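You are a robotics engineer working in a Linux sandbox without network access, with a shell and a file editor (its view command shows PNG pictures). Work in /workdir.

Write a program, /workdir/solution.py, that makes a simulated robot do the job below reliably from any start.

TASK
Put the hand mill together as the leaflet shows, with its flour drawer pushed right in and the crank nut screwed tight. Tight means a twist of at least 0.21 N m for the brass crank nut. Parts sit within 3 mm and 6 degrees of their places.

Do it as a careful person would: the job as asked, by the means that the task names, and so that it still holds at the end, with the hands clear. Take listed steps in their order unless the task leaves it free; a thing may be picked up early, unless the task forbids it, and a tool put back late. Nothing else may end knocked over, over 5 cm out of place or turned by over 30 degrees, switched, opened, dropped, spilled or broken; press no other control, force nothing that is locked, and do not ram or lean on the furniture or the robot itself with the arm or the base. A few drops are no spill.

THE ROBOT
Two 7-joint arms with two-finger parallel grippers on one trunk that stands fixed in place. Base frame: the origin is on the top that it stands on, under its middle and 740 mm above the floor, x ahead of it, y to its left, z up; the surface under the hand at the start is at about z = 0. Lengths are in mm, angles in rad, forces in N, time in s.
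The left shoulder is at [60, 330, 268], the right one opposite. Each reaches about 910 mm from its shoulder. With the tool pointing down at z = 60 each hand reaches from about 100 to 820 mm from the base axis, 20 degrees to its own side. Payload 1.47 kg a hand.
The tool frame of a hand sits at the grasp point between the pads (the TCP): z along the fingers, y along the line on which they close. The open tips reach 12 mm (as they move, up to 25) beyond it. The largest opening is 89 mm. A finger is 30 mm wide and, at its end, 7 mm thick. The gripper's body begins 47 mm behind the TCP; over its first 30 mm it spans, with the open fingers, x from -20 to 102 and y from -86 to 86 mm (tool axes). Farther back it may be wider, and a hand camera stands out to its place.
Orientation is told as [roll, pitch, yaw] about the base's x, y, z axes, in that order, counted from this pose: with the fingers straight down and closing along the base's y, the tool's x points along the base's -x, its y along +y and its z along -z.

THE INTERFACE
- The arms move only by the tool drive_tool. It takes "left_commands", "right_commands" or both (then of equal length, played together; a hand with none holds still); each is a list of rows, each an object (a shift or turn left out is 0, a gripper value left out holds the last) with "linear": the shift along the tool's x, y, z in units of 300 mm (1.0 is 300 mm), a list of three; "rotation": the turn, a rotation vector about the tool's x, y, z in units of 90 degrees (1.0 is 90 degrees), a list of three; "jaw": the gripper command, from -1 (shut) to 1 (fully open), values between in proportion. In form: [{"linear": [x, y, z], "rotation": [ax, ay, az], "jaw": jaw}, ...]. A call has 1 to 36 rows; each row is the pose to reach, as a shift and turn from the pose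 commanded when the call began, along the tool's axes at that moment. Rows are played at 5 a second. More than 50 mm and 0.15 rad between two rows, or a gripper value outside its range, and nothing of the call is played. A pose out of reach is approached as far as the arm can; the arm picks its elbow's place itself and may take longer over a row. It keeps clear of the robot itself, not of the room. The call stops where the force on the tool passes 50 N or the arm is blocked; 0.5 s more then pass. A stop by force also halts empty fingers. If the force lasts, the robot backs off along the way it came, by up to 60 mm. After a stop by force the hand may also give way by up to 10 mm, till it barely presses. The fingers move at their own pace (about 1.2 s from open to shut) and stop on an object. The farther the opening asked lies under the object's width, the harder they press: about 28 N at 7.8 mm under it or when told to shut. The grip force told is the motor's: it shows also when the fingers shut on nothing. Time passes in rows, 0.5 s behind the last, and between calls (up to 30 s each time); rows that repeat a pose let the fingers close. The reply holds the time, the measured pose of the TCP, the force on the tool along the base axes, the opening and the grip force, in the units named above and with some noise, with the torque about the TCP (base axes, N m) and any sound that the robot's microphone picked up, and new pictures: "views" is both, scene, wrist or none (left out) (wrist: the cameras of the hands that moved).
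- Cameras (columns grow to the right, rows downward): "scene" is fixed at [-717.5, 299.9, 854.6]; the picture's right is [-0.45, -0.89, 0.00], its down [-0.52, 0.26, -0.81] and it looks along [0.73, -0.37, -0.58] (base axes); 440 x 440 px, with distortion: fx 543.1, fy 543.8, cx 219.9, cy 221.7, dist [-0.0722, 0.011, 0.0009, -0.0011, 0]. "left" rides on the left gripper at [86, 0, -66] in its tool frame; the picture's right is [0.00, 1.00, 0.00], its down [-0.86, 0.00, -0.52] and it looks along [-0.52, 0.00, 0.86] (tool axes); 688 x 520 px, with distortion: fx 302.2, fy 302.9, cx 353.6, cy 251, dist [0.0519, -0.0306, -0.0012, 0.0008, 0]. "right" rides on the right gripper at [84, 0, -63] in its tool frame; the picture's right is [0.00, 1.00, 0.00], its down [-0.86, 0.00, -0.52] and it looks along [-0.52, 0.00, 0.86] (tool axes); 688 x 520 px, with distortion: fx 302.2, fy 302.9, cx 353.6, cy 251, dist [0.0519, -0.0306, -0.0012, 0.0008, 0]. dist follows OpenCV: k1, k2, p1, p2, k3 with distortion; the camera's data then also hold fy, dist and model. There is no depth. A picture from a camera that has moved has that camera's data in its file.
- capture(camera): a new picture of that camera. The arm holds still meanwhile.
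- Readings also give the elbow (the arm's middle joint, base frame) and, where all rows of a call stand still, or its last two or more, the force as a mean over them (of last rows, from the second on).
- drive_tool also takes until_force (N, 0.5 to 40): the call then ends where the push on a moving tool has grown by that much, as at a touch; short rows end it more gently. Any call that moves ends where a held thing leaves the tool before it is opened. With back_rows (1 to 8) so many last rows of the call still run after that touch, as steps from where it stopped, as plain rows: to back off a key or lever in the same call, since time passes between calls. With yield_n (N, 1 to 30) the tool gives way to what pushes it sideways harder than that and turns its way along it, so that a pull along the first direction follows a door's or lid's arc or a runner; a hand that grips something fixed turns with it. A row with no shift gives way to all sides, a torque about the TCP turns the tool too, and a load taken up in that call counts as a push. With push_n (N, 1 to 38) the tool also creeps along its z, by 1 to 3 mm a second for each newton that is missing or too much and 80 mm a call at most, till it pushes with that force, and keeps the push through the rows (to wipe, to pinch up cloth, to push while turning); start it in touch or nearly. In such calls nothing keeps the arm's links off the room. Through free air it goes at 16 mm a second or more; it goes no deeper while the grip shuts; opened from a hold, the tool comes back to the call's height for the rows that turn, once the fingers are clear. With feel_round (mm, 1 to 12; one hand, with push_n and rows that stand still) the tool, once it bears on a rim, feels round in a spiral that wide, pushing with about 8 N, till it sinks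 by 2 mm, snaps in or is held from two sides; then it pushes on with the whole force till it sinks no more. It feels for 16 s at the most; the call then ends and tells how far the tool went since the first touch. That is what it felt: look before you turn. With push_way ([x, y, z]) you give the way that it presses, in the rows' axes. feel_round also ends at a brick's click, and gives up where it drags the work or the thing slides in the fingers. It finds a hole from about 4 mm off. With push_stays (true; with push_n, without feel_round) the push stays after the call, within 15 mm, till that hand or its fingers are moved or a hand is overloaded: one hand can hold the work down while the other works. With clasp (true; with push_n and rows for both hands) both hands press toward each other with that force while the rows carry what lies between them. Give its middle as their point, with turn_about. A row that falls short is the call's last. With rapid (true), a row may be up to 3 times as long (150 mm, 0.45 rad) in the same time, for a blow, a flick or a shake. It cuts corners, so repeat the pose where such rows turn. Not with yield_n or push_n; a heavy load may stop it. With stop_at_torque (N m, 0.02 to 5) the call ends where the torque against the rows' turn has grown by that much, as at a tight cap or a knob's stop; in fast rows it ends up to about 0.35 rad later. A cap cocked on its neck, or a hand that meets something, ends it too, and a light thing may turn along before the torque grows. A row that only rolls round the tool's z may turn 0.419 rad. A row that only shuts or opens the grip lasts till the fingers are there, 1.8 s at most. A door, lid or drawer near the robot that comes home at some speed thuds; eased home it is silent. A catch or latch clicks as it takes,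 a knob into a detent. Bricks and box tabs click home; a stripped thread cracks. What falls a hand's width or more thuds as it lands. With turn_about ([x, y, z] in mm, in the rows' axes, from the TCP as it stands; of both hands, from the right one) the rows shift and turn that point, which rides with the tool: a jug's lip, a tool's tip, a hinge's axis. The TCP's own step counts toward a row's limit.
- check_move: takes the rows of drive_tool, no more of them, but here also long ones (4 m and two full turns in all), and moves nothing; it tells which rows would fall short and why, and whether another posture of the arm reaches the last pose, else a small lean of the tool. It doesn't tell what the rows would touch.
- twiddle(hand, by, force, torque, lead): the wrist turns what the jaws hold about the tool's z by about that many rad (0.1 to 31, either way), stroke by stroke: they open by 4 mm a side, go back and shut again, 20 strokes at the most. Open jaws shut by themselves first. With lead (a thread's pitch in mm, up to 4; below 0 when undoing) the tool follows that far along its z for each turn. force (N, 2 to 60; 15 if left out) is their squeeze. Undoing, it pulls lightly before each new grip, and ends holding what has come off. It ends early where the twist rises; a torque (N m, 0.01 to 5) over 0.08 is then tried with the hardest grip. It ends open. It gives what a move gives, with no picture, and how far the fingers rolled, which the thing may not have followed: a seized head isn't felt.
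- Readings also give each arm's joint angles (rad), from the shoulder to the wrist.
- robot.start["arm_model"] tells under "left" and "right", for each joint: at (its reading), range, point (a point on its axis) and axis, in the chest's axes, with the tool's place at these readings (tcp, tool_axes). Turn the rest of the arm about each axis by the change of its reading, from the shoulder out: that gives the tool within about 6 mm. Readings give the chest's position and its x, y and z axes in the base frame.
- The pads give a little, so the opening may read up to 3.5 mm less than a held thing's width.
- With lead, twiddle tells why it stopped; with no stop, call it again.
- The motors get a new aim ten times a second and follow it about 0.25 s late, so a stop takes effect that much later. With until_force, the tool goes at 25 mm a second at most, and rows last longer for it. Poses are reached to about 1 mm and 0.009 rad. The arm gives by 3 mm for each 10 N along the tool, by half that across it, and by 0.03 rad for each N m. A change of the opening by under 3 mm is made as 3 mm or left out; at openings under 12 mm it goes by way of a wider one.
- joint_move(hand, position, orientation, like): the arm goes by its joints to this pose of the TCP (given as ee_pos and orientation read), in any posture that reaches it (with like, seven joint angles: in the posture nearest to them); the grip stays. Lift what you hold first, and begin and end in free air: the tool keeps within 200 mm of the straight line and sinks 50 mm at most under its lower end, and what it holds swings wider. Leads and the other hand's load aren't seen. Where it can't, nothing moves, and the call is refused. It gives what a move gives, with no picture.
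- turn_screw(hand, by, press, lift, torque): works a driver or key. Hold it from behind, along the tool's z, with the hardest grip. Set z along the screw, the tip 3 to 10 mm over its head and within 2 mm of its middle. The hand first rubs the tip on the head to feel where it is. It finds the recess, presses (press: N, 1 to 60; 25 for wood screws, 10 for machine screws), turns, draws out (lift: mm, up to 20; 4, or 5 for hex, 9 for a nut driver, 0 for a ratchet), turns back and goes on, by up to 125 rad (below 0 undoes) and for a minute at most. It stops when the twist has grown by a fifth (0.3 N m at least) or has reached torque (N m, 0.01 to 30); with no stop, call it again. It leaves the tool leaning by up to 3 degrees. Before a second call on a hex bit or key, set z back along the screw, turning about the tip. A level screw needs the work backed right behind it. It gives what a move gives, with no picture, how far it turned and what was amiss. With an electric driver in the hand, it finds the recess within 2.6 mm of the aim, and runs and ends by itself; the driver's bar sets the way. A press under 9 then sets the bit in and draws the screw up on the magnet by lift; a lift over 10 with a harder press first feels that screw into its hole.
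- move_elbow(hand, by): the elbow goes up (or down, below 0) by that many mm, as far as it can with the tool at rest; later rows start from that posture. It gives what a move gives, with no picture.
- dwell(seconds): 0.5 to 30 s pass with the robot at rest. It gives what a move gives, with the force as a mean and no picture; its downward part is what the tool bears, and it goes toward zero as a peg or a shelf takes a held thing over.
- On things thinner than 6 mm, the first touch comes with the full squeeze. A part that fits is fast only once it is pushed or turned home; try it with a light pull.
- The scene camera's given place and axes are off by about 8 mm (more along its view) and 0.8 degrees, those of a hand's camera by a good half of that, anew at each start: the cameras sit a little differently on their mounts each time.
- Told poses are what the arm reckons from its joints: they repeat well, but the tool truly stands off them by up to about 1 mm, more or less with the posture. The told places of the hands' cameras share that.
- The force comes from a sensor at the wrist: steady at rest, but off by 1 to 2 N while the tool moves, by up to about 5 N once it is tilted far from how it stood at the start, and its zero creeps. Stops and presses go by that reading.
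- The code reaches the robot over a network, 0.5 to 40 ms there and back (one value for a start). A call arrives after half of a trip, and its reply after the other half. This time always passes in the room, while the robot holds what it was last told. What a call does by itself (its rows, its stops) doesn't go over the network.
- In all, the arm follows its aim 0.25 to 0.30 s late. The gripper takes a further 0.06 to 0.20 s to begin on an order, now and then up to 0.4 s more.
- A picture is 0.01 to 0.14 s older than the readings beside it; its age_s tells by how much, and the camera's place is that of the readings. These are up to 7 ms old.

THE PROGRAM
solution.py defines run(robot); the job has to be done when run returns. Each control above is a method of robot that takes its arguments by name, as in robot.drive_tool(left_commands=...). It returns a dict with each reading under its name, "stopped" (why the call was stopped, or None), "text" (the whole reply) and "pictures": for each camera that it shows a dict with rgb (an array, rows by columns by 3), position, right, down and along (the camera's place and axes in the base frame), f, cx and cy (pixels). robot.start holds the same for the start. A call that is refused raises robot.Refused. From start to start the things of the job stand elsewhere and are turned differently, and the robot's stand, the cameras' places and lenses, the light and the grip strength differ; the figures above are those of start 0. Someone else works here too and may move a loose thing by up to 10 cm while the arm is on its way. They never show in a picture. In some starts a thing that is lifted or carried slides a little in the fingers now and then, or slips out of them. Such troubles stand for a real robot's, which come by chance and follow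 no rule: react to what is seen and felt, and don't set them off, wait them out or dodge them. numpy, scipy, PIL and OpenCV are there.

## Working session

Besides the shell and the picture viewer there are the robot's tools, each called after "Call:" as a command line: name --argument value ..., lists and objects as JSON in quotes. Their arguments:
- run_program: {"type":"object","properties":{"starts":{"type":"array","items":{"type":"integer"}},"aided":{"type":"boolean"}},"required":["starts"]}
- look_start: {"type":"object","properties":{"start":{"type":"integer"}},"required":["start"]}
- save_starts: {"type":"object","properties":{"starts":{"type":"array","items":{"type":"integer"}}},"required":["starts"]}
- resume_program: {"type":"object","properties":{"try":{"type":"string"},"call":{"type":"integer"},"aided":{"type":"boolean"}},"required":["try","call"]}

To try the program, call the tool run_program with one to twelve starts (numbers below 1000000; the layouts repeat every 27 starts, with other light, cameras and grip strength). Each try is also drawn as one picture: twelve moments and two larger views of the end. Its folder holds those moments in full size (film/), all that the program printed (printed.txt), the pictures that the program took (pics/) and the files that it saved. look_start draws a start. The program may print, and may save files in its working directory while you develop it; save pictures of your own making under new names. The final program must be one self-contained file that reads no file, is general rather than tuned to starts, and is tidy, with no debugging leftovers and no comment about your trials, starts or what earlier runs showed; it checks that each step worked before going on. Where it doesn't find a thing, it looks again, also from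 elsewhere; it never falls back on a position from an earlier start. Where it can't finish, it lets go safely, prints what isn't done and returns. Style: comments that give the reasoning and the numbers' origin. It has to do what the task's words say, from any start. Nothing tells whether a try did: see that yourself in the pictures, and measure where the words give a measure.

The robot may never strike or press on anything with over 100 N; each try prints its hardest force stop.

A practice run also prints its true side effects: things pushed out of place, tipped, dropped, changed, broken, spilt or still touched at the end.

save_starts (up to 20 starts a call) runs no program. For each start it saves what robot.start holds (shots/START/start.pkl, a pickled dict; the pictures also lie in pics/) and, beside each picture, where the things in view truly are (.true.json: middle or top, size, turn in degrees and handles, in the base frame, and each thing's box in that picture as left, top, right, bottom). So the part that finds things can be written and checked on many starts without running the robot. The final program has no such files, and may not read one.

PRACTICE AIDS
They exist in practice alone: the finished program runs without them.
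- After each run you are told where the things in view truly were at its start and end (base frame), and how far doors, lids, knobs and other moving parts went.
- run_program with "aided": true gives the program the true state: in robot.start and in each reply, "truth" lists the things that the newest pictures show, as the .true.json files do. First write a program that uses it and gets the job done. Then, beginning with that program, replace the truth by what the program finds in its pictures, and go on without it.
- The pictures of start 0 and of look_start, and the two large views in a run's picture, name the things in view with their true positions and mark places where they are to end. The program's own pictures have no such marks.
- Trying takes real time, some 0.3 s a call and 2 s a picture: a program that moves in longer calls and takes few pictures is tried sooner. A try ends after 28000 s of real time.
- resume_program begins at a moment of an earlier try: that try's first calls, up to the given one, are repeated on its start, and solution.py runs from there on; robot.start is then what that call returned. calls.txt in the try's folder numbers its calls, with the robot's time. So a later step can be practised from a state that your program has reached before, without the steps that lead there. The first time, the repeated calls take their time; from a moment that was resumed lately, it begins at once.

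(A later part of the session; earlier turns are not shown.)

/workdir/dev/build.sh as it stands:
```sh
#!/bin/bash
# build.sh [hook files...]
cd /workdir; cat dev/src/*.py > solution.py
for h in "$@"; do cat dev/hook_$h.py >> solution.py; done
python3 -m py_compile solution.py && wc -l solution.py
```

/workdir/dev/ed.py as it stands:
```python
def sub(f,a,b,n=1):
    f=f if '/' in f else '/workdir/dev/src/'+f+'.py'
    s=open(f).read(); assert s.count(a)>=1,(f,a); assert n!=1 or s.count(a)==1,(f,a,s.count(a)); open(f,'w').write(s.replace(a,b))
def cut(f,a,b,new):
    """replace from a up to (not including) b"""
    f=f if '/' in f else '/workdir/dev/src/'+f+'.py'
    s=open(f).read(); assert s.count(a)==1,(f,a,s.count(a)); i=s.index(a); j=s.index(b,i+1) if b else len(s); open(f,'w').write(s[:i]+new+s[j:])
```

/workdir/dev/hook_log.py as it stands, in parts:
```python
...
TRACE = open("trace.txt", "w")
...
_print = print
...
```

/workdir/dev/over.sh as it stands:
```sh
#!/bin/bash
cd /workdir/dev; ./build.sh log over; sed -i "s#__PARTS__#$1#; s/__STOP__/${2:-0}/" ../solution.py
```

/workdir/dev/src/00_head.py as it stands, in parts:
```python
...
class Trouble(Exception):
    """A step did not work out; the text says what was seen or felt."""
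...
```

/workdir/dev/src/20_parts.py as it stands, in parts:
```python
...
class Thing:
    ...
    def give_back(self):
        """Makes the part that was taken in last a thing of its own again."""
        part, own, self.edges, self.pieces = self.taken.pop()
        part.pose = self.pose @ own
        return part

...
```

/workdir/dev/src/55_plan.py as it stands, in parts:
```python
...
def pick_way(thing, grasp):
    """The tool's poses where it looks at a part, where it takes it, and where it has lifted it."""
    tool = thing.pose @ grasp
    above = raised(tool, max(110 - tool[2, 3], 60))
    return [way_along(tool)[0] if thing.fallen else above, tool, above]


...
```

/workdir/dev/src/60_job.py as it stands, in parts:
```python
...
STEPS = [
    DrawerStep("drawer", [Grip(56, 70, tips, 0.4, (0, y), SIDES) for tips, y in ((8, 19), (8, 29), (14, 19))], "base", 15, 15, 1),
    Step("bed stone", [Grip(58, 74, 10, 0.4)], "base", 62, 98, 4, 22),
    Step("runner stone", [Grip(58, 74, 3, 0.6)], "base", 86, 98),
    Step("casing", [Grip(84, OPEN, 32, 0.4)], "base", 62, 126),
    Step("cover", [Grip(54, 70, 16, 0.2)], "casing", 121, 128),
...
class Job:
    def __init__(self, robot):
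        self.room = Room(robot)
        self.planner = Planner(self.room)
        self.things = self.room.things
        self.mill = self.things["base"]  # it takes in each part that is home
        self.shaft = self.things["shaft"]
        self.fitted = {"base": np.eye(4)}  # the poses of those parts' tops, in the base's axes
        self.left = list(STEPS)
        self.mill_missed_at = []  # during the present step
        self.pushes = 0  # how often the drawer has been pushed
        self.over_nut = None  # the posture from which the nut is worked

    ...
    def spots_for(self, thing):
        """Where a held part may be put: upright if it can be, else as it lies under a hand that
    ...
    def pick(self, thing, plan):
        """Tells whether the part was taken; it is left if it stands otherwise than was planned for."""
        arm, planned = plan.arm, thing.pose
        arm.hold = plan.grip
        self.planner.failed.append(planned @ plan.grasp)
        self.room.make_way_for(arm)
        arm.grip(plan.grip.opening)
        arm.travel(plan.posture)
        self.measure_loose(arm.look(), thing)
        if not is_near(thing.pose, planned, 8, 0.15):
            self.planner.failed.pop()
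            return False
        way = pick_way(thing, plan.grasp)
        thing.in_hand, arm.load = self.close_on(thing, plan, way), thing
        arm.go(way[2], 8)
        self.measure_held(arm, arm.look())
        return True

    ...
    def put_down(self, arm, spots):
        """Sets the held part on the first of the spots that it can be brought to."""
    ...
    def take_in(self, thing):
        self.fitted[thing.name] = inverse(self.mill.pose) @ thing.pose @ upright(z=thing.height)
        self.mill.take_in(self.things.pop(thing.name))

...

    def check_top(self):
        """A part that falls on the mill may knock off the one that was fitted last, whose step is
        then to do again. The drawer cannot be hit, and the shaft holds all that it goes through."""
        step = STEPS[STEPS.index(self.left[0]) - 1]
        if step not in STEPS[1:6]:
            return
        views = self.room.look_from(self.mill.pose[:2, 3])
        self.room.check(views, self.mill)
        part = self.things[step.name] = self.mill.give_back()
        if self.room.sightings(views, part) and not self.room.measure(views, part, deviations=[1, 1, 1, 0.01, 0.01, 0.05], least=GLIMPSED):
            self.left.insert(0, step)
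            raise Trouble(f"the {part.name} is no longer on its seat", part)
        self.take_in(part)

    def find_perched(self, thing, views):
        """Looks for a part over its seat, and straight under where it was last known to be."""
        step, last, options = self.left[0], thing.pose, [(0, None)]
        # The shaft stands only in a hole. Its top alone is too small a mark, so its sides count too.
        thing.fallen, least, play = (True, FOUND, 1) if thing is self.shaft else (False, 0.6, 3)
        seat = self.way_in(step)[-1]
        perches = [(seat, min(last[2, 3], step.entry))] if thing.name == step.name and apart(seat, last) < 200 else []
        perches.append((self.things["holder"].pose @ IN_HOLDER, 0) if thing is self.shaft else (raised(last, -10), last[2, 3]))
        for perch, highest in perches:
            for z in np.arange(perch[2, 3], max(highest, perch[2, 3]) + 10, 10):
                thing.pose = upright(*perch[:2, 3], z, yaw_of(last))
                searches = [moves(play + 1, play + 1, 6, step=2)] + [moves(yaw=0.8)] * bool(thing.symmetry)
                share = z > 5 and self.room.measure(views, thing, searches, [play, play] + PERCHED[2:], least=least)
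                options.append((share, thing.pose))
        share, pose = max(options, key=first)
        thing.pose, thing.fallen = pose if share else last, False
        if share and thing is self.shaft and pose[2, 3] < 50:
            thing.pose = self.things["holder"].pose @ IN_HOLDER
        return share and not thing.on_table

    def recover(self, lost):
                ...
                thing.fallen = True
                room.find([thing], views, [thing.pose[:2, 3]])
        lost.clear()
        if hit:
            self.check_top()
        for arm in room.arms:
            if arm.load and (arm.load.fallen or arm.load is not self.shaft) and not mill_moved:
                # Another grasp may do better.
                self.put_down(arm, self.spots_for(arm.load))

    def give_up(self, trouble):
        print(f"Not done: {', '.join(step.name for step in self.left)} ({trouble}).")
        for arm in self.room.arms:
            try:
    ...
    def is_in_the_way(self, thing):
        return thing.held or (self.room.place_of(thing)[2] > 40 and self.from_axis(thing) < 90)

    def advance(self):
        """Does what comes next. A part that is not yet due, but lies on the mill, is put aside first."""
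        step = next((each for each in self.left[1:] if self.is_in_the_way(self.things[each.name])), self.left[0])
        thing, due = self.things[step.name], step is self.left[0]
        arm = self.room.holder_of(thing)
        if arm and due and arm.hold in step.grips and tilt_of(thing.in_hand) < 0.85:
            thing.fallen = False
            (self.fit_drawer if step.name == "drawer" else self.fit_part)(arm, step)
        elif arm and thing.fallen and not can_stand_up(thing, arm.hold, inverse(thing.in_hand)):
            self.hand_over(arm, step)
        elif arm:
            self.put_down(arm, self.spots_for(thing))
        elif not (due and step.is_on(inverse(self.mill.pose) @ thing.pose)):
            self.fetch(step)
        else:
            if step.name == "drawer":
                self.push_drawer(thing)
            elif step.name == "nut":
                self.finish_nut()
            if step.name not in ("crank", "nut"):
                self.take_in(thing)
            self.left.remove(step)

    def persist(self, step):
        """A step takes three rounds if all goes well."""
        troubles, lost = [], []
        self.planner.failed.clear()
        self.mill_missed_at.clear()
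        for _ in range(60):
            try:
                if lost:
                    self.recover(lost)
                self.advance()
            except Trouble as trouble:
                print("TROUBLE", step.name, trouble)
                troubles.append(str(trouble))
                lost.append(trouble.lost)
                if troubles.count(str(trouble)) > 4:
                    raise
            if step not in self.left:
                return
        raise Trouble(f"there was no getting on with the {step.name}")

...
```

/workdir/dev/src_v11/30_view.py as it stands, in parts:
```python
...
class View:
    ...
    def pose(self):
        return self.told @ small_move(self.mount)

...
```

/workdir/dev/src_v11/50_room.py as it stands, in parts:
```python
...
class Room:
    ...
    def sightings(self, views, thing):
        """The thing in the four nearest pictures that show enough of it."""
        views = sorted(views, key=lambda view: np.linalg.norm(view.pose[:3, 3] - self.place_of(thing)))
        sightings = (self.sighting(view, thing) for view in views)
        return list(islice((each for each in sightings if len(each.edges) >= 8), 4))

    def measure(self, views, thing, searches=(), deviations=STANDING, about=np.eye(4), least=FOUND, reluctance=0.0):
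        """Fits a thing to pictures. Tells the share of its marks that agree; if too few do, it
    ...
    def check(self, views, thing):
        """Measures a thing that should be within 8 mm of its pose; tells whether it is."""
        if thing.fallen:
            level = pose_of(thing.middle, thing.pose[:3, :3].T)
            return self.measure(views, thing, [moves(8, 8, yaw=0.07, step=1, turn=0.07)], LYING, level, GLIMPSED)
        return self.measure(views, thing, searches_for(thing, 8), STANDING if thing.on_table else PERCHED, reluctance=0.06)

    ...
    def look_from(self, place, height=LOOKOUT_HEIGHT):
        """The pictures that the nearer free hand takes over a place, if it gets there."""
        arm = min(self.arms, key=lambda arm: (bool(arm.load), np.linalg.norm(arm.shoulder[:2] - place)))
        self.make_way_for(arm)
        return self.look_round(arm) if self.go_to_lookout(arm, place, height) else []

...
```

```bash
cd /workdir/dev; cat > e.py <<'EOF'
from ed import *
sub('60_job','''        self.pushes = 0  # how often''','''        self.top_in_doubt = False  # whether the part that was fitted last may have come off
        self.pushes = 0  # how often''')
cut('60_job','    def check_top(self):','    def find_perched','''    def check_top(self):
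        """A part that falls on the mill may knock off the one that was fitted last, or pull it out
        when it is lifted; that step is then to do again. The drawer cannot be hit, and the shaft
        holds all that it goes through."""
        step, self.top_in_doubt = STEPS[STEPS.index(self.left[0]) - 1], False
        if step not in STEPS[1:6]:
            return
        views = self.room.look_from(self.mill.pose[:2, 3])
        self.room.check(views, self.mill)
        part = self.things[step.name] = self.mill.give_back()
        if self.room.sightings(views, part) and not self.room.measure(views, part, deviations=[1, 1, 1, 0.01, 0.01, 0.05]):
            self.left.insert(0, step)
            raise Trouble(f"the {part.name} is no longer on its seat", part)
        self.take_in(part)

''')
sub('60_job','''                self.put_down(arm, self.spots_for(arm.load))
        plan = self.plan(step)
''','''                self.put_down(arm, self.spots_for(arm.load))
        if self.top_in_doubt:
            self.check_top()
        plan = self.plan(step)
''')
sub('60_job','''        way = pick_way(thing, plan.grasp)
''','''        self.top_in_doubt |= thing.fallen and self.is_in_the_way(thing)
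        way = pick_way(thing, plan.grasp)
''')
sub('60_job','''        if arm and due and arm.hold in step.grips''','''        if arm and due and not self.top_in_doubt and arm.hold in step.grips''')
sub('60_job','''        except Trouble as trouble:
            self.give_up(trouble)
''','''        except Exception as trouble:  # Whatever ends the job, no part may be left in a hand.
            self.give_up(trouble)
''')
EOF
python3 e.py; cat hook_over.py; cat hook_log.py; ./build.sh
```

```text
import os as _os
_rng = []
INJECT = {}
_take_aim = Job.take_aim
def _take_aim2(self, arm, step, turned):
    rb = self.room.robot
    if not _rng:
        _rng.append(np.random.default_rng(int(abs(rb.start["left_ee_pos"][0] * 1000 + rb.start["pictures"]["left"]["rgb"].sum()))))
        groups = "__PARTS__".split("/")
        import re as _re
        m = _re.search(r"start(\d+)", _os.getcwd())
        k = int(m[1]) if m else int(_rng[0].integers(100))
        INJECT.update(dict.fromkeys(groups[k % len(groups)].split(",")))
        print("TROUBLE", "will inject", list(INJECT), _os.getcwd()[-20:])
    rng = _rng[0]; name = step.name.split()[0]
    if not INJECT and "__STOP__" == "1": raise SystemExit_()
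    if name in INJECT:
        del INJECT[name]
        r, a = rng.choice([4, 10, 18, 30, 45]), rng.uniform(0, 7)
        arm.straight(pose_of((r * np.cos(a), r * np.sin(a), rng.uniform(0, 25))) @ arm.aim, 10)
        thing = arm.unload(); arm.grip(min(OPEN, arm.hold.width + 6)); rb.dwell(seconds=1)
        TRUTH.pop([n for n, v in TRUE_NAMES.items() if v[0] == thing.name][0], None)
        raise Trouble(f"INJECTED {r} off, call {rb.n}", thing)
    return _take_aim(self, arm, step, turned)
class SystemExit_(Exception): pass
Job.take_aim = _take_aim2


# ======================= dev hooks (not in the final program) =======================
import pickle as _pickle, sys as _sys, time as _time, traceback as _tb
np.set_printoptions(suppress=True, precision=2, linewidth=160)
LOG = []
TRUTH = {}
class _Robot:
    def __init__(self, robot):
        self._r = robot; self.start = robot.start; self.Refused = robot.Refused; self.n = 0; self.pics = 0
        self._note(robot.start)
    def _note(self, reply):
        for t in reply.get("truth") or []: TRUTH[t["name"]] = t
    def __getattr__(self, name):
        def f(**k):
            self.n += 1
            try:
                r = getattr(self._r, name)(**k)
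            except self.Refused as e:
                print(f"  [{self.n}] {name} REFUSED {e}"); raise
            self._note(r)
            self.last = r
            return r
        return f
TRACE = open("trace.txt", "w")
_call = Arm.call
def _call2(self, control, aim, **k):
    try:
        return _call(self, control, aim, **k)
    finally:
        r = self.robot.last
        opts = {a: b for a, b in k.items() if not a.endswith("commands") and a not in ("hand", "position", "orientation", "like")}
        rows = k.get(self.name + "_commands", [])
        off = six_of(inverse(aim) @ self.tool)
        known = ("text", "truth", "pictures", "arm_model", "t", "stopped")
        extra = {a: b for a, b in r.items() if not a.startswith(("left_", "right_", "chest", "stopped ", "left joints", "right joints")) and a not in known}
        stop = (r.get("stopped") or "").replace("the force on the tool changed by as much as was asked; the commanded pose now lies on the row's line, as far along as the tool got", "touch")
        fr = _sys._getframe(1); chain = []
        while fr and len(chain) < 4 and fr.f_code.co_name != "run":
            chain.append(fr.f_code.co_name); fr = fr.f_back
        print(self.robot.n, f"t={r.get('t')}", self.name[0], "<".join(chain), len(rows), opts or "", "aim", aim[:3, 3].round(1), "off", off[:3].round(1), (off[3:] * 1000).round(), "F", self.force, "M", self.moment, "w", self.opening, stop, extra or "", file=TRACE, flush=True)
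        if "push_n" in k or control == "twiddle": print("   TEXT", " | ".join(l for l in r["text"].splitlines() if not l.startswith(("left_", "right_", "chest", "truth")))[:900], file=TRACE, flush=True)
Arm.call = _call2
_print = print
def print(*a, **k):
    if "file" in k or not QUIET or a[0] in ("cpu", "TROUBLE") or str(a[0]).startswith(("Not done", "Also")): _print(*a, **k)
    if "file" not in k: _print("#", *a, file=TRACE, flush=True)
QUIET = True
_look = Arm.look
def _look2(self):
    r = self.robot.capture(camera=self.name); pic = r["pictures"][self.name]
    self.robot.pics += 1
    fr = _sys._getframe(1)
    LOG.append(dict(call=self.robot.n, arm=self.name, where=fr.f_code.co_name, line=fr.f_lineno, pic={k: v for k, v in pic.items() if k != "rgb"}, png=cv2.imencode(".png", np.asarray(pic["rgb"], np.uint8))[1] if SAVE_PICS else None,
                    truth=r.get("truth"), all_truth=dict(TRUTH), q={a.name: a.q for a in self.room.arms}, opening={a.name: a.opening for a in self.room.arms}, tool=self.tool, camera=self.camera,
                    mount=self.mount.copy(), poses={n: t.pose for n, t in self.room.things.items()}, load=self.load and (self.load.name, self.load.in_hand)))
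    return self.view_of(pic)
Arm.look = _look2
SAVE_PICS = False
_measure = Room.measure
def _measure2(self, views, thing, *a, **k):
    before = thing.pose, thing.in_hand
    share = _measure(self, views, thing, *a, **k)
    who = _sys._getframe(1).f_code.co_name
    if who not in ("locate", "find_perched", "locate_fallen"):
        d = six_of(thing.in_hand @ inverse(before[1]) if thing.held else inverse(before[0]) @ thing.pose)
        print("  m", who, thing.name, round(float(share), 2), d[:3].round(1), d[3:].round(2))
    return share
Room.measure = _measure2
def _truth_err(thing):
    t = [t for t in TRUTH.values() if TRUE_NAMES.get(t["name"], ("",))[0] == thing.name]
    if not t or thing.pose is None: return None
    c = carried(thing.pose, -np.array(TRUE_NAMES[t[0]["name"]][1], float))
    return f"""err {(c - t[0]["centre"]).round()} tilt {round(np.degrees(np.arccos(np.clip(thing.pose[2, 2], -1, 1))))}/{t[0]["tilt"]}"""
_find = Room.find
def _find2(self, things, *a, **k):
    try: return _find(self, things, *a, **k)
    finally:
        for th in things: print("  found", th.name, None if th.pose is None else th.pose[:3, 3].round(), _truth_err(th))
Room.find = _find2
_recover = Job.recover
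def _recover2(self, lost):
    were = set(lost) - {None}
    try: return _recover(self, lost)
    finally:
        for th in were: print("TROUBLE", "-> ", th.name, None if th.pose is None else th.pose[:3, 3].round(), _truth_err(th), "call", self.room.robot.n)
Job.recover = _recover2
TRUE_NAMES={'hand mill base':('base',(0,20,-49)),'flour drawer':('drawer',(0,-20,-20)),'grey bed stone':('bed stone',(0,0,-12)),'beige runner stone':('runner stone',(0,0,-20)),
 'stone casing':('casing',(0,0,-33)),'mill cover':('cover',(0,0,-13.5)),'blue hopper':('hopper',(0,0,-30)),'drive shaft':('shaft',(0,0,-72)),'mill crank':('crank',(-4.5,0,-23)),
 'brass crank nut':('nut',(0,0,-8.5)),'mill leaflet':('leaflet',(0,0,-132.5)),'shaft holder':('holder',(0,0,-20))}
def true_poses(truth):
    out={}
    for t in truth:
        if t['name'] in TRUE_NAMES:
            n,o=TRUE_NAMES[t['name']]
            p=upright(*t['centre'],np.radians(t['yaw']))@upright(*o)
            if abs(p[2,3])<1.1: p[2,3]=0
            out[n]=p
    return out
_run = run
def run(robot):
    t = _time.process_time()
    rb = _Robot(robot)
    try:
        _run(rb)
    except Exception:
        _tb.print_exc(file=TRACE); _print(_tb.format_exc().splitlines()[-1])
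    finally:
        _pickle.dump(LOG, open("log.pkl", "wb"))
        print("cpu", round(_time.process_time() - t), "calls", rb.n, "pics", rb.pics, "MB", __import__("resource").getrusage(0).ru_maxrss // 1000)
2893 solution.py
```

```bash
cd /workdir/dev; sed -i 's/class SystemExit_(Exception)/class SystemExit_(BaseException)/' hook_over.py; sed -i 's/^    except Exception:$/    except BaseException:/' hook_log.py; cat >> hook_log.py <<'EOF'
_give_up = Job.give_up
def _give_up2(self, trouble):
    _tb.print_exc(file=TRACE)
    if not isinstance(trouble, Trouble): _print(_tb.format_exc()[-700:])
    _give_up(self, trouble)
Job.give_up = _give_up2
EOF
export OMP_NUM_THREADS=1 OPENBLAS_NUM_THREADS=1; ./build.sh; timeout 300 python3 sim.py 0 2>&1 | tail -3; ./over.sh 'runner,casing,cover/hopper,shaft/crank,nut/shaft,nut/cover,crank/shaft,crank' 0
```

```text
2893 solution.py
0 calls 275 37 s
3036 solution.py
```

Call:
run_program --starts '[0,1,2,3,4,5]' --aided true

```text
start 0: the program ran to its end; ended at 1037 s after 537 calls; force stops 0; side effects: none; picture: runs/043_start0/film.png
truly, at the start (base frame, mm): hand mill base middle [188.0, -224.0, 49.0], turned -126.0 degrees; flour drawer middle [121.0, -39.0, 20.0], turned 40.0 degrees; grey bed stone middle [438.0, -379.0, 12.0], turned 70.0 degrees; beige runner stone middle [271.0, -491.0, 20.0], turned -160.0 degrees; stone casing middle [255.0, 48.0, 33.0], turned 15.0 degrees; mill cover middle [48.0, 123.0, 14.0], turned -52.0 degrees; blue hopper middle [540.0, -158.0, 30.0], turned -41.0 degrees; drive shaft middle [626.0, -238.0, 80.0], turned -46.0 degrees; mill crank middle [196.0, 176.0, 23.0], turned -118.0 degrees; brass crank nut middle [302.0, -117.0, 9.0], turned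 -77.0 degrees; mill leaflet middle [565.0, 83.0, 133.0], turned -44.0 degrees; shaft holder middle [626.0, -238.0, 20.0], turned -46.0 degrees
truly, at the end (base frame, mm): hand mill base middle [188.0, -224.0, 49.0], turned -126.0 degrees; flour drawer middle [164.0, -206.0, 35.0], turned -126.0 degrees; beige runner stone middle [204.0, -235.0, 106.0], turned 148.0 degrees; stone casing middle [205.0, -236.0, 95.0], turned 22.0 degrees; mill cover middle [205.0, -236.0, 135.0], turned 62.0 degrees; blue hopper middle [204.0, -235.0, 164.0], turned 4.0 degrees; drive shaft middle [204.0, -235.0, 182.0], turned -125.0 degrees; mill crank middle [202.0, -239.0, 251.0], turned -125.0 degrees; brass crank nut middle [204.0, -235.0, 248.0], turned 121.0 degrees
TROUBLE will inject ['runner', 'casing', 'cover'] kdir/runs/043_start0
TROUBLE runner stone the fingers did not get round the runner stone
TROUBLE ->  runner stone [ 193. -467.    0.] err [1. 1. 0.] tilt 0/0 call 113
TROUBLE runner stone INJECTED 4 off, call 129
TROUBLE ->  runner stone [ 205. -236.   86.] err [ 0. -0. -0.] tilt 0/0 call 147
TROUBLE casing INJECTED 10 off, call 164
TROUBLE ->  casing [ 203. -231.   96.] err [ 1.  0. -1.] tilt 48/48 call 190
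TROUBLE cover INJECTED 45 off, call 264
TROUBLE ->  cover [ 337. -231.   37.] err [ 1. -0. -0.] tilt 144/145 call 290
cpu 133 calls 537 pics 119 MB 462

start 1: the program ran to its end; ended at 952 s after 471 calls; force stops 0; side effects: none; picture: runs/043_start1/film.png
truly, at the start (base frame, mm): hand mill base middle [430.0, 124.0, 49.0], turned 52.0 degrees; flour drawer middle [301.0, 328.0, 20.0], turned -159.0 degrees; grey bed stone middle [357.0, -47.0, 12.0], turned -70.0 degrees; stone casing middle [598.0, 230.0, 33.0], turned 165.0 degrees; mill cover middle [478.0, 356.0, 14.0], turned -85.0 degrees; blue hopper middle [198.0, 106.0, 30.0], turned 66.0 degrees; drive shaft middle [134.0, -204.0, 80.0], turned -138.0 degrees; mill crank middle [599.0, 434.0, 23.0], turned -64.0 degrees; brass crank nut middle [251.0, -110.0, 9.0], turned 88.0 degrees; mill leaflet middle [570.0, -88.0, 133.0], turned -133.0 degrees
truly, at the end (base frame, mm): hand mill base middle [430.0, 124.0, 49.0], turned 52.0 degrees; flour drawer middle [454.0, 105.0, 35.0], turned 52.0 degrees; beige runner stone middle [414.0, 137.0, 106.0], turned 56.0 degrees; stone casing middle [414.0, 136.0, 95.0], turned 147.0 degrees; mill cover middle [414.0, 137.0, 135.0], turned -125.0 degrees; blue hopper middle [415.0, 137.0, 164.0], turned 77.0 degrees; drive shaft middle [414.0, 137.0, 182.0], turned -37.0 degrees; mill crank middle [417.0, 141.0, 251.0], turned 53.0 degrees; brass crank nut middle [414.0, 137.0, 248.0], turned 120.0 degrees
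TROUBLE will inject ['hopper', 'shaft'] kdir/runs/043_start1
TROUBLE hopper INJECTED 4 off, call 196
TROUBLE ->  hopper [414. 136. 134.] err [-0.  1.  0.] tilt 0/0 call 223
TROUBLE shaft INJECTED 18 off, call 250
TROUBLE ->  shaft [573. 337.   7.] err [0. 0. 0.] tilt 90/90 call 281
cpu 92 calls 471 pics 88 MB 464

start 2: the program ran to its end; ended at 1014 s after 524 calls; force stops 0; side effects: none; picture: runs/043_start2/film.png
truly, at the start (base frame, mm): hand mill base middle [291.0, -352.0, 49.0], turned -21.0 degrees; flour drawer middle [332.0, -118.0, 20.0], turned 40.0 degrees; grey bed stone middle [522.0, -375.0, 12.0], turned 47.0 degrees; beige runner stone middle [429.0, -99.0, 20.0], turned 130.0 degrees; stone casing middle [381.0, 11.0, 33.0], turned -62.0 degrees; mill cover middle [137.0, -67.0, 14.0], turned -28.0 degrees; blue hopper middle [482.0, -252.0, 30.0], turned 116.0 degrees; drive shaft middle [649.0, -240.0, 80.0], turned -22.0 degrees; mill crank middle [360.0, 200.0, 23.0], turned -88.0 degrees; brass crank nut middle [637.0, -358.0, 9.0], turned -39.0 degrees; mill leaflet middle [674.0, -21.0, 133.0], turned -47.0 degrees; shaft holder middle [649.0, -240.0, 20.0], turned -22.0 degrees
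truly, at the end (base frame, mm): hand mill base middle [291.0, -352.0, 49.0], turned -21.0 degrees; flour drawer middle [282.0, -381.0, 35.0], turned -21.0 degrees; stone casing middle [298.0, -334.0, 95.0], turned -38.0 degrees; mill cover middle [298.0, -334.0, 135.0], turned -139.0 degrees; blue hopper middle [298.0, -334.0, 164.0], turned 163.0 degrees; drive shaft middle [298.0, -334.0, 182.0], turned -110.0 degrees; mill crank middle [302.0, -336.0, 251.0], turned -20.0 degrees; brass crank nut middle [298.0, -334.0, 248.0], turned 138.0 degrees
TROUBLE will inject ['crank', 'nut'] kdir/runs/043_start2
TROUBLE crank INJECTED 4 off, call 230
TROUBLE ->  crank [ 457. -629.   17.] err [-2.  1.  2.] tilt 88/90 call 248
TROUBLE nut INJECTED 45 off, call 348
TROUBLE ->  nut [ 198. -190.   18.] err [-1. -0.  0.] tilt 179/180 call 367
cpu 99 calls 524 pics 97 MB 455

start 3: the program ran to its end; ended at 2438 s after 1399 calls; force stops 0; side effects: none; picture: runs/043_start3/film.png
truly, at the start (base frame, mm): hand mill base middle [447.0, -132.0, 49.0], turned -135.0 degrees; flour drawer middle [137.0, -83.0, 20.0], turned -50.0 degrees; grey bed stone middle [424.0, -434.0, 12.0], turned 27.0 degrees; beige runner stone middle [332.0, -374.0, 20.0], turned 31.0 degrees; stone casing middle [336.0, 171.0, 33.0], turned 153.0 degrees; mill cover middle [234.0, -252.0, 14.0], turned -101.0 degrees; blue hopper middle [387.0, -268.0, 30.0], turned -129.0 degrees; drive shaft middle [590.0, -253.0, 80.0], turned -67.0 degrees; mill crank middle [241.0, 88.0, 23.0], turned 138.0 degrees; brass crank nut middle [571.0, -422.0, 9.0], turned 105.0 degrees; mill leaflet middle [617.0, 18.0, 133.0], turned -38.0 degrees; shaft holder middle [590.0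, -253.0, 20.0], turned -67.0 degrees
truly, at the end (base frame, mm): hand mill base middle [447.0, -132.0, 49.0], turned -135.0 degrees; flour drawer middle [425.0, -112.0, 35.0], turned -135.0 degrees; stone casing middle [461.0, -146.0, 95.0], turned 86.0 degrees; mill cover middle [461.0, -146.0, 135.0], turned -33.0 degrees; blue hopper middle [462.0, -146.0, 164.0], turned -103.0 degrees; drive shaft middle [461.0, -146.0, 182.0], turned -28.0 degrees; mill crank middle [464.0, -141.0, 251.0], turned 65.0 degrees; brass crank nut middle [459.0, -165.0, 174.0], turned -9.0 degrees
TROUBLE will inject ['shaft', 'nut'] kdir/runs/043_start3
TROUBLE shaft INJECTED 18 off, call 213
TROUBLE ->  shaft [ 236. -271.    7.] err [9. 2. 0.] tilt 90/90 call 240
TROUBLE nut INJECTED 30 off, call 355
TROUBLE ->  nut [ 492. -147.  306.] err [ 34.  18. 140.] tilt 1/90 call 534
TROUBLE nut cannot find the nut
TROUBLE ->  nut [ 492. -147.  306.] err [ 34.  18. 140.] tilt 1/90 call 689
TROUBLE nut cannot find the nut
TROUBLE ->  nut [523. 125. 187.] err [ 59. 283.  16.] tilt 76/90 call 779
TROUBLE nut no hand can get at the nut
TROUBLE ->  nut [522. 125. 190.] err [ 59. 283.  17.] tilt 78/90 call 804
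TROUBLE nut no hand can get at the nut
TROUBLE ->  nut [522. 125. 189.] err [ 59. 283.  17.] tilt 77/90 call 885
TROUBLE nut no hand can get at the nut
TROUBLE ->  nut [506. 109. 216.] err [ 46. 275.  34.] tilt 171/90 call 949
TROUBLE nut the fingers did not get round the nut
TROUBLE ->  nut [509. 106. 194.] err [ 55. 277.  17.] tilt 111/90 call 989
TROUBLE nut no hand can get at the nut
TROUBLE ->  nut [509. 106. 194.] err [ 55. 277.  17.] tilt 111/90 call 1191
TROUBLE nut cannot find the nut
TROUBLE ->  nut [509. 106. 194.] err [ 55. 277.  17.] tilt 111/90 call 1336
TROUBLE nut cannot find the nut
TROUBLE ->  nut [510. 106. 195.] err [ 55. 278.  19.] tilt 110/90 call 1391
TROUBLE nut no hand can get at the nut
Not done: nut (no hand can get at the nut).
cpu 710 calls 1399 pics 488 MB 667

start 4: the program ran to its end; ended at 501 s after 252 calls; force stops 0; side effects: none; picture: runs/043_start4/film.png
truly, at the start (base frame, mm): hand mill base middle [403.0, -144.0, 49.0], turned -40.0 degrees; flour drawer middle [220.0, -302.0, 20.0], turned 167.0 degrees; grey bed stone middle [596.0, -458.0, 12.0], turned -130.0 degrees; beige runner stone middle [479.0, -392.0, 20.0], turned -79.0 degrees; stone casing middle [350.0, 31.0, 33.0], turned 81.0 degrees; mill cover middle [239.0, -45.0, 14.0], turned -76.0 degrees; blue hopper middle [621.0, -251.0, 30.0], turned -75.0 degrees; drive shaft middle [723.0, -341.0, 80.0], turned -24.0 degrees; mill crank middle [315.0, 258.0, 23.0], turned 99.0 degrees; brass crank nut middle [428.0, -303.0, 9.0], turned -16.0 degrees; mill leaflet middle [613.0, 49.0, 133.0], turned -48.0 degrees
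truly, at the end (base frame, mm): hand mill base middle [403.0, -144.0, 49.0], turned -40.0 degrees; flour drawer middle [384.0, -168.0, 35.0], turned -40.0 degrees; beige runner stone middle [416.0, -129.0, 106.0], turned -18.0 degrees; stone casing middle [415.0, -129.0, 95.0], turned 42.0 degrees; mill cover middle [410.0, -124.0, 141.0], turned -137.0 degrees; blue hopper middle [621.0, -251.0, 30.0], turned -75.0 degrees; drive shaft middle [723.0, -341.0, 80.0], turned -24.0 degrees; mill crank middle [315.0, 258.0, 23.0], turned 99.0 degrees; brass crank nut middle [428.0, -303.0, 9.0], turned -16.0 degrees
TROUBLE will inject ['cover', 'crank'] kdir/runs/043_start4
TROUBLE cover INJECTED 10 off, call 174
TROUBLE ->  cover [ 410. -124.  127.] err [ 0. -0. -0.] tilt 3/3 call 192
TROUBLE cover the casing is no longer on its seat
TROUBLE ->  casing [ 417. -130.   53.] err [ 1. -0. -9.] tilt 1/0 call 209
TROUBLE cover no hand can get at the cover
TROUBLE cover no hand can get at the cover
TROUBLE cover no hand can get at the cover
TROUBLE cover no hand can get at the cover
TROUBLE cover no hand can get at the cover
Not done: casing, cover, hopper, shaft, crank, nut (no hand can get at the cover).
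cpu 162 calls 252 pics 64 MB 473

start 5: the program ran to its end; ended at 574 s after 320 calls; force stops 0; side effects: none; picture: runs/043_start5/film.png
truly, at the start (base frame, mm): hand mill base middle [393.0, -355.0, 49.0], turned 53.0 degrees; flour drawer middle [365.0, -145.0, 20.0], turned 141.0 degrees; grey bed stone middle [621.0, -371.0, 12.0], turned 1.0 degrees; beige runner stone middle [223.0, -299.0, 20.0], turned -69.0 degrees; stone casing middle [332.0, 29.0, 33.0], turned 50.0 degrees; mill cover middle [105.0, 110.0, 14.0], turned 9.0 degrees; blue hopper middle [552.0, -268.0, 30.0], turned -43.0 degrees; drive shaft middle [707.0, -301.0, 80.0], turned -59.0 degrees; mill crank middle [258.0, 254.0, 23.0], turned -56.0 degrees; brass crank nut middle [476.0, -176.0, 9.0], turned -67.0 degrees; mill leaflet middle [623.0, 28.0, 133.0], turned -44.0 degrees
truly, at the end (base frame, mm): hand mill base middle [393.0, -355.0, 49.0], turned 53.0 degrees; flour drawer middle [416.0, -373.0, 35.0], turned 53.0 degrees; grey bed stone middle [377.0, -342.0, 74.0], turned -37.0 degrees; beige runner stone middle [377.0, -342.0, 106.0], turned -38.0 degrees; stone casing middle [377.0, -342.0, 95.0], turned -11.0 degrees; mill cover middle [376.0, -342.0, 135.0], turned -73.0 degrees; blue hopper middle [376.0, -342.0, 164.0], turned -78.0 degrees; drive shaft middle [689.0, -254.0, 7.0], turned 124.0 degrees; mill crank middle [258.0, 254.0, 23.0], turned -56.0 degrees; brass crank nut middle [476.0, -176.0, 9.0], turned -67.0 degrees
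TROUBLE will inject ['shaft', 'crank'] kdir/runs/043_start5
TROUBLE shaft INJECTED 10 off, call 219
TROUBLE ->  shaft [ 747. -213.    8.] err [-1.  0. -0.] tilt 91/90 call 245
TROUBLE shaft no hand can get at the shaft
TROUBLE ->  shaft [ 747. -213.    6.] err [-1.  0. -1.] tilt 90/90 call 262
TROUBLE shaft no hand can get at the shaft
TROUBLE ->  shaft [ 747. -213.    6.] err [-1.  1. -1.] tilt 90/90 call 279
TROUBLE shaft no hand can get at the shaft
TROUBLE ->  shaft [ 747. -213.    7.] err [-1.  0. -0.] tilt 91/90 call 296
TROUBLE shaft no hand can get at the shaft
TROUBLE ->  shaft [ 747. -213.    6.] err [-1.  0. -1.] tilt 90/90 call 313
TROUBLE shaft no hand can get at the shaft
Not done: shaft, crank, nut (no hand can get at the shaft).
cpu 146 calls 320 pics 89 MB 460
```

```bash
cd /workdir/dev; cat src/55_plan.py src/57_right.py; cat t_over.py
```

```text
# ---------------------------------------------------------------------------------------------
# Choosing the hand and the grasp
# ---------------------------------------------------------------------------------------------
TURNS = 16  # how many ways round a round part the hand may take it
EASY = 3.5  # a plan that costs less keeps both postures well off the joints' ends
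FINGER_HALF_WIDTH = 15.0
SIDES, ENDS = (4, 12), (0, 8)  # turns that close the fingers along a part's x, and along its y


class Grip:
    """A way to hold a part."""

    def __init__(self, width, opening, tips, lean, at=(0, 0), turns=range(TURNS), frame=np.eye(4)):
        """width: what the fingers close on; opening: theirs as they come; tips: their height over
        the part's foot; lean: the most that the hand may lean; turns: in 16ths of a circle; frame:
        that in which all this counts, in the part's axes."""
        self.width, self.opening, self.tips = width, opening, tips
        self.lean, self.at, self.turns, self.frame = lean, at, turns, frame
        self.release = min(opening, width + 9)

    def tool(self, turn, lean):
        """The tool's pose in the part's axes. Leaning keeps the tips' lower corner at its height."""
        tips = upright(*self.at, self.tips + FINGER_HALF_WIDTH * abs(np.sin(lean)), 2 * np.pi * turn / TURNS)
        return self.frame @ tips @ DOWN @ pose_of(turn=rot_y(lean)) @ upright(z=-finger_reach(self.width))

    def leaves_clear(self, thing, lean, turn):
        """Whether the hand keeps off all of the part but what the fingers are meant to hold."""
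        spheres, solids = hand_spheres(self.width), Solids(thing.solids)
        straight, leaning = (solids.distance(carried(self.tool(turn, each), spheres[:, :3])) - spheres[:, 3:]
                             for each in (0, lean))
        finger = spheres[:, 3] < 15
        beside = straight[finger].min(0) > 2.5
        return leaning[~finger].min() > 4 and leaning[finger][:, beside].min(initial=9) > 2.5


Plan = namedtuple("Plan", "cost arm grip grasp posture")


def equal_turns(count):
    return [upright(yaw=2 * np.pi * k / count) for k in range(count)]


def way_down(spot):
    return [raised(spot, 45), spot]


def way_along(tool):
    return [tool @ upright(z=-75), tool]


def pick_way(thing, grasp):
    """The tool's poses where it looks at a part, where it takes it, and where it has lifted it."""
    tool = thing.pose @ grasp
    above = raised(tool, max(110 - tool[2, 3], 60))
    return [way_along(tool)[0] if thing.fallen else above, tool, above]


def joint_distance(a, b):
    return np.linalg.norm((a - b) * SWEEP) / 600


class Planner:
    def __init__(self, room):
        self.room = room
        self.failed = []  # tool poses of grasps that came to nothing

    def failures(self, tool):
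        return sum(is_near(tool, failed, 15, 0.5) for failed in self.failed)

    def clearance(self, arm, opening, **options):
        """For an arm that works while the other one waits."""
        return Clearance(arm, opening, other_q=self.room.other(arm).home, **options)

    def to_place(self, arm, thing, grip, grasp, way):
        """(cost, posture) for taking a held part along a way, or None."""
        clearance = self.clearance(arm, grip.release, load=placed(inverse(grasp), thing.solids),
                                   skip=[thing.name], load_skip=["base", "crank", "holder"][:2 + (thing.name == "shaft")])
        return clearance.best_posture([pose @ grasp for pose in way])

    def carry(self, thing, grips, way, turns, suits=None):
        """The arm and grasp that suit both a part's place and the way it is to go, or None.

        grips: best first. turns: those of the part that are equally good there. suits: a further
        test of the arm and its posture there. The hand leans only as far as it has to.
        """
        best = None
        for lean in np.arange(0, 1.1, 0.2):
            for arm, grip, signed in product(self.room.arms, grips, {lean, -lean}):
                if lean < grip.lean + 0.01:
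                    plans = [plan._replace(cost=plan.cost + 0.3 * grips.index(grip))
                             for plan in self.with_grip(arm, thing, grip, signed, way, turns, suits)]
                    best = min(plans + [best] * bool(best), default=None, key=first)
            if best and best.cost < EASY:
                break
        return best

    def with_grip(self, arm, thing, grip, lean, way, turns, suits):
        clearance = self.clearance(arm, grip.opening, skip=[thing.name])
        plans, places = [], {}
        for turn in grip.turns:
            grasp = grip.tool(turn, lean)
            pick = grip.leaves_clear(thing, lean, turn) and clearance.best_posture(pick_way(thing, grasp))
            failures = self.failures(thing.pose @ grasp)
            for k, turned in enumerate(turns if pick else []):
                # With an upright round part, only the hand's own turn matters.
                key = (turn, k) if thing.symmetry == 1 else (turn + k * TURNS // len(turns)) % TURNS
                if key not in places:
                    place = self.to_place(arm, thing, grip, grasp, [pose @ turned for pose in way])
                    places[key] = place if place and (not suits or suits(arm, place[1])) else None
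                if places[key]:
                    cost = pick[0] + places[key][0] + 0.5 * joint_distance(pick[1], places[key][1])
                    plans.append(Plan(cost + 1.5 * abs(lean) + 2 * failures, arm, grip, grasp, pick[1]))
        return plans

    def free_spots(self, thing, keep_off=()):
        """Poses at which a part could stand, with room for the fingers round it: first those that
        are near it and lie well for both arms. keep_off: points to stay 170 mm away from."""
        places = grid_points(np.arange(140, 660, 30.0), np.arange(-560, 561, 30.0), 0).reshape(-1, 3)
        radius = np.linalg.norm(outline_points(thing.solids)[:, :2], axis=1).max()
        gap = Solids(MAST + self.room.standing_solids([thing])).distance(places + [0, 0, 8]).min(1) - radius
        edges = self.room.table_edges
        free = (gap > 22) & ((places[:, :2] @ edges[:, :2].T + edges[:, 2]).max(1) < -radius - 30)
        for point in keep_off:
            free &= np.linalg.norm(places[:, :2] - point[:2], axis=1) > 170
        reach = np.array([np.linalg.norm(places[:, :2] - arm.shoulder[:2], axis=1) for arm in self.room.arms])
        free &= reach.min(0) > 200
        cost = (np.maximum(np.abs(reach - 420) - 130, 0).sum(0) + 2 * np.maximum(50 - gap, 0)
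                + 0.3 * np.linalg.norm(places - self.room.place_of(thing), axis=1))
        spots = []
        for place in places[free][np.argsort(cost[free])]:
            if all(np.linalg.norm(place - spot) > 70 for spot in spots):
                spots.append(place)
        yaws = np.arange(4) * np.pi / 2 + 0.4 if thing.symmetry == 1 else [0.0]
        return [upright(*spot, yaw) for spot in spots[:8] for yaw in yaws]

    def crank_stop(self, helper, axis, other_q):
        """(cost, posture, way, bearing) for a hand to lay its shut fingers into the path of the crank's
        knob, or None. It comes from the side, under the other hand, which turns above the nut."""
        clearance = Clearance(helper, 0, skip=["crank", "nut"], other_q=other_q)
        x, y = helper.shoulder[:2] - axis[:2, 3]
        best = None
        for bearing in np.arctan2(y, x) + np.radians([0, 30, -30, 60, -60, 90, -90]):
            for dip in (0.0, 0.3):
                for roll in (np.pi, np.pi / 2, -np.pi / 2, 0):
                    # The knob passes from 59 to 81 mm out and up to 46 mm over the crank's foot,
                    # the counterweight up to 13 mm.
                    tips = axis @ upright(yaw=bearing) @ pose_of((56, 0, 33), rot_y(-np.pi / 2 - dip) @ rot_z(roll))
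                    way = [tips @ upright(z=-finger_reach(0) - back) for back in (60, 0)]
                    plan = clearance.best_posture(way)
                    if plan and (best is None or plan[0] < best[0]):
                        best = (*plan, way, bearing)
            if best and best[0] < EASY / 2:
                break
        return best


# ---------------------------------------------------------------------------------------------
# A part that has fallen over: one hand takes it as it lies, the other takes it over from its top
# ---------------------------------------------------------------------------------------------
X, Y, Z = range(3)
# Where a part can be held: its width there, a point midway between the pads, and the axis along
# which they close. On a round part the same holds all round.
PINCHES = {
    "drawer": [(56, (0, y, 15), X) for y in (17, 55)] + [(78, (x, 31, 15), Y) for x in (22, -22)]
              + [(30, (x, y, 15), Z) for x, y in ((26, 55), (-26, 55), (0, 68))],
    "bed stone": [(58, (0, 0, 12), Y), (24, (20, 0, 12), Z)],
    "runner stone": [(58, (0, 0, 12), Y), (24, (23, 0, 12), Z)],
    "casing": [(84, (0, 0, 33), Y), (66, (37, 0, 33), Z)],
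    "cover": [(62, (0, 0, 3.5), Y), (84, (0, 0, 11), Y), (8, (37, 0, 11), Z)],
    "hopper": [(36, (0, 0, 7), Y)],
    "shaft": [(14.2, (0, 0, z), Y) for z in (70, 40, 100)],
    "crank": [(16, (35, 0, 2.5), Y), (5, (35, 0, 2.5), Z), (35, (-55, 0, 7.5), Y), (15, (-55, 0, 7.5), Z),
              (25, (0, 0, 6), Y), (12, (0, 0, 6), Z), (22, (70, 0, 28), X), (22, (70, 0, 28), Y)],
    "nut": [(17.4, (0, 0, 2), Y), (29.5, (0, 0, 7.5), Y)]}


def swept_hand(grasp, shut, opening):
    """Centres and radii of the spheres of a hand as it holds, and as it comes or goes, open."""
    spheres = np.concatenate([hand_spheres(shut)] + [hand_spheres(opening) - [0, 0, back, 0] for back in (0, 20, 40, 60)])
    return carried(grasp, spheres[:, :3]), spheres[:, 3] + 3 * (spheres[:, 3] > 10)


def gaps_between(one, other):
    return cdist(one[0], other[0]) - one[1][:, None] - other[1]


def can_stand_up(thing, grip, grasp):
    """Whether the hand itself can put the part down upright. The shaft cannot stand."""
    centres, radii = swept_hand(grasp, grip.width, grip.release)
    return thing.name != "shaft" and grasp[2, 2] < -np.cos(0.85) and (centres[:, 2] - radii).min() > 0.5


class Righting:
    def __init__(self, planner, thing, grips):
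        """grips: for each arm, those with which it may take over, best first."""
        self.planner, self.room, self.thing = planner, planner.room, thing
        self.takes = {arm: [(0.4 * rank + 3 * abs(lean), grip, grip.tool(turn, lean),
                             swept_hand(grip.tool(turn, lean), grip.width, grip.opening))
                            for rank, grip in enumerate(grips[arm]) for turn, lean in product(grip.turns, (0, 0.2, -0.2))
                            if abs(lean) <= grip.lean and grip.leaves_clear(thing, lean, turn)] for arm in grips}

    def takes_from(self, giver, pinch, give):
        """(cost, grip, grasp) for which the second hand keeps off the first. Pads square a part
        one way only, so they should cross: the first pair then tells what the second cannot."""
        giving = swept_hand(give, pinch.width, pinch.release)
        return ((cost + 5 * abs(give[:3, 1] @ grasp[:3, 1]), grip, grasp)
                for cost, grip, grasp, taking in self.takes[self.room.other(giver)] if gaps_between(giving, taking).min() > 3.5)

    def pinches(self):
        """(cost, grip, grasps) for each side from which a hand may come down on a pinch. The
        grasps begin with the one that has the pinch best inside the pads."""
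        thing, found = self.thing, []
        level = np.arctan2(thing.pose[2, 1], thing.pose[2, 0])
        spins = [np.eye(4)] if thing.symmetry == 1 else upright(yaw=level) @ equal_turns(TURNS)
        offsets = sorted(product((0, 7, -7, 12, -12), (12, 8, 5, 2)), key=lambda offset: abs(offset[0]) - offset[1])
        for width, point, axis in PINCHES[thing.name]:
            grip = Grip(width, min(width + 20, OPEN), 0, 0)
            for spin, angle, flip in product(spins, np.arange(24) * np.pi / 12, (0, np.pi)):
                frame = spin @ pose_of(point, np.roll(np.eye(3), axis - Y, 0) @ rot_y(angle) @ rot_z(flip))
                _, roll, down = (thing.pose @ frame)[2, :3]
                if down < -0.5 and abs(roll) < 0.45:
                    lever = np.linalg.norm(frame[:3, 3] - thing.middle)
                    found.append((1.5 * tilt_of(thing.pose @ frame) + 2 * abs(roll) + lever / 50, grip,
                                  [frame @ upright(side, 0, depth - finger_reach(width)) for side, depth in offsets]))
        return sorted(found, key=first)

    def fits(self, arm, grip, grasp):
        """Whether the hand keeps off the table and the rest of the part, and the part can then be stood up."""
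        centres, radii = swept_hand(grasp, grip.width + 4, grip.opening)
        return ((Solids(self.thing.solids).distance(centres) - radii[:, None]).min() > 0.8
                and (carried(self.thing.pose, centres)[:, 2] - radii).min() > 1.5
                and (can_stand_up(self.thing, grip, grasp) or any(self.takes_from(arm, grip, grasp))))

    def plan(self):
        """For taking the part as it lies, or None."""
        thing, plans = self.thing, []
        for (cost, grip, grasps), arm in product(self.pinches(), self.room.arms):
            if len(plans) > 10:
                break
            rank, grasp = next(((k, each) for k, each in enumerate(grasps) if self.fits(arm, grip, each)), (0, None))
            clearance = self.planner.clearance(arm, grip.opening, skip=[thing.name])
            pick = grasp is not None and clearance.best_posture(pick_way(thing, grasp))
            if pick:
                total = cost + 0.05 * rank + pick[0] + 2 * self.planner.failures(thing.pose @ grasp)
                plans.append(Plan(total, arm, grip, grasp, pick[1]))
        return min(plans, key=first, default=None)

    def meeting_places(self, giver):
        """(cost, the part's pose, grip, grasp) for random meetings before the chest that both arms reach."""
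        give, taker, found = inverse(self.thing.in_hand), self.room.other(giver), []
        takes = sorted(self.takes_from(giver, giver.hold, give), key=first)[:8]
        for turn in Rotation.random(2500, giver.random).as_matrix() if takes else []:
            cost, grip, take = takes[giver.random.integers(len(takes))]
            pose = pose_of(giver.random.uniform([200, -220, 160], [540, 220, 480]), turn)
            tools = pose @ give, pose @ take
            # No hand points up much, and the arms do not cross.
            if max(tool[2, 2] for tool in tools) < 0.4 and (tools[0] - tools[1])[1, 2] * giver.shoulder[1] < 0:
                cost += sum(arm.strain(arm.postures(tool @ upright(z=-30))).min(initial=np.inf)
                            for arm, tool in zip((giver, taker), tools))
                # Should the part fall, then best from low down.
                found.append((cost + pose[2, 3] / 300, pose, grip, take))
        return sorted(found, key=first)[:80]

    def meetings(self, giver):
        """(the giver's posture, the other arm's plan) for handing the held part over, best first."""
        thing, taker, give = self.thing, self.room.other(giver), inverse(self.thing.in_hand)
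        loaded = self.planner.clearance(giver, giver.hold.release, load=placed(thing.in_hand, thing.solids))
        for cost, pose, grip, take in self.meeting_places(giver):
            giving = loaded.best_posture(way_along(pose @ give)[::-1])
            taking = giving and self.planner.clearance(taker, grip.opening, skip=[thing.name]).best_posture(way_along(pose @ take))
            if taking:
                gaps = gaps_between(giver.spheres(giving[1], hand_spheres(giver.opening)),
                                    taker.spheres(taker.posture_near(taking[1], pose @ take), hand_spheres(grip.opening)))
                if min(gaps[:len(LINKS)].min(), gaps[:, :len(LINKS)].min()) > 45:
                    yield giving[1], Plan(cost, taker, grip, take, taking[1])
"""injected or real drops: finding and planning offline. t_over.py RUN:START ..."""
import sim; from sim import *; from hlib import *; import re
def events(run):
    d=glob.glob('/workdir/runs/*'+run.replace(':','_start'))[0]; n=0
    for l in open(d+'/trace.txt'):
        m=re.match(r'(\d+) t=',l)
        if m: n=int(m[1])
        m=re.match(r'# TROUBLE (.*) INJECTED',l) or re.match(r'# TROUBLE .* the (.*) slipped',l)
        if m: yield n+1,re.sub('.* the ','',m[1])
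def job_at(run,e):
    s=int(run.split(':')[1])%27; job,rb,TP=setup(s); job.room.survey(); T=job.things
    job.mill.pose=e['poses']['base']
    for n,z in SEATS:
        if n not in e['poses']: T[n].pose=job.mill.pose@(DrawerStep.HOME if z is None else upright(z=z)); job.take_in(T[n]); job.left.pop(0)
    for n in T: T[n].pose=e['poses'][n]
    return job,rb
if __name__=='__main__':
  ims=[]
  for run in sys.argv[1:]:
    L=load(run)
    for c,name in events(run):
        k=[i for i,e in enumerate(L) if e['call']>=c][0]; es=[]
        while k<len(L) and L[k]['where']=='look_round' and len(es)<4 and (not es or np.linalg.norm(L[k]['tool'][:3,3]-es[0]['tool'][:3,3])<5): es.append(L[k]); k+=1
        job,rb=job_at(run,es[0]); room=job.room; th=job.things[name]; step=[s for s in STEPS if s.name==name][0]
        stub=room.measure,room.sightings; del room.measure,room.sightings
        seen=[t for e in es for t in e['truth'] if TRUE_NAMES.get(t['name'],('',))[0]==name]
        t=seen[-1] if seen else dict(centre=[0,0,0],tilt=-1); C=np.array(t['centre']); vs=[view(e,e['mount']) for e in es]; last=th.pose
        print(run,c,name,len(vs),'views; true',(inverse(job.mill.pose)@pose_of(C))[:3,3].round(),'tilt',t['tilt'],end=' | ')
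        p=job.find_perched(th,vs)
        if p: print('perched',tilt_deg(th.pose),(centre_of(th,th.pose)-C).round(1),end=' | ')
        pp=th.pose; th.fallen=True; sh=room.locate_fallen(th,vs)
        print('hunt',round(sh,2),th.pose is not None and (tilt_deg(th.pose),(centre_of(th,th.pose)-C).round(1)),end=' | ')
        if th.pose is not None:
            S=room.sightings(vs,th); [s.find(2) for s in S]
            if S: ims.append(np.hstack([cv2.resize(draw([s],scale=200,pad=15),(200,200)) for s in (S*2)[:2]]))
        if p: th.pose,th.fallen=pp,False
        room.measure,room.sightings=stub
        if th.pose is not None:
            t0=time.time(); plan=job.plan(step); print('plan',plan and (round(plan.cost,1),plan.grip.width,plan.grip in step.grips,round(tilt_of(th.pose@plan.grasp),2)),round(time.time()-t0),'s',end='')
        print(flush=True)
  ims+=[ims[0]*0]*(-len(ims)%3)
  cv2.imwrite('v.png',np.vstack([np.hstack(ims[i:i+3]) for i in range(0,len(ims),3)]))
```

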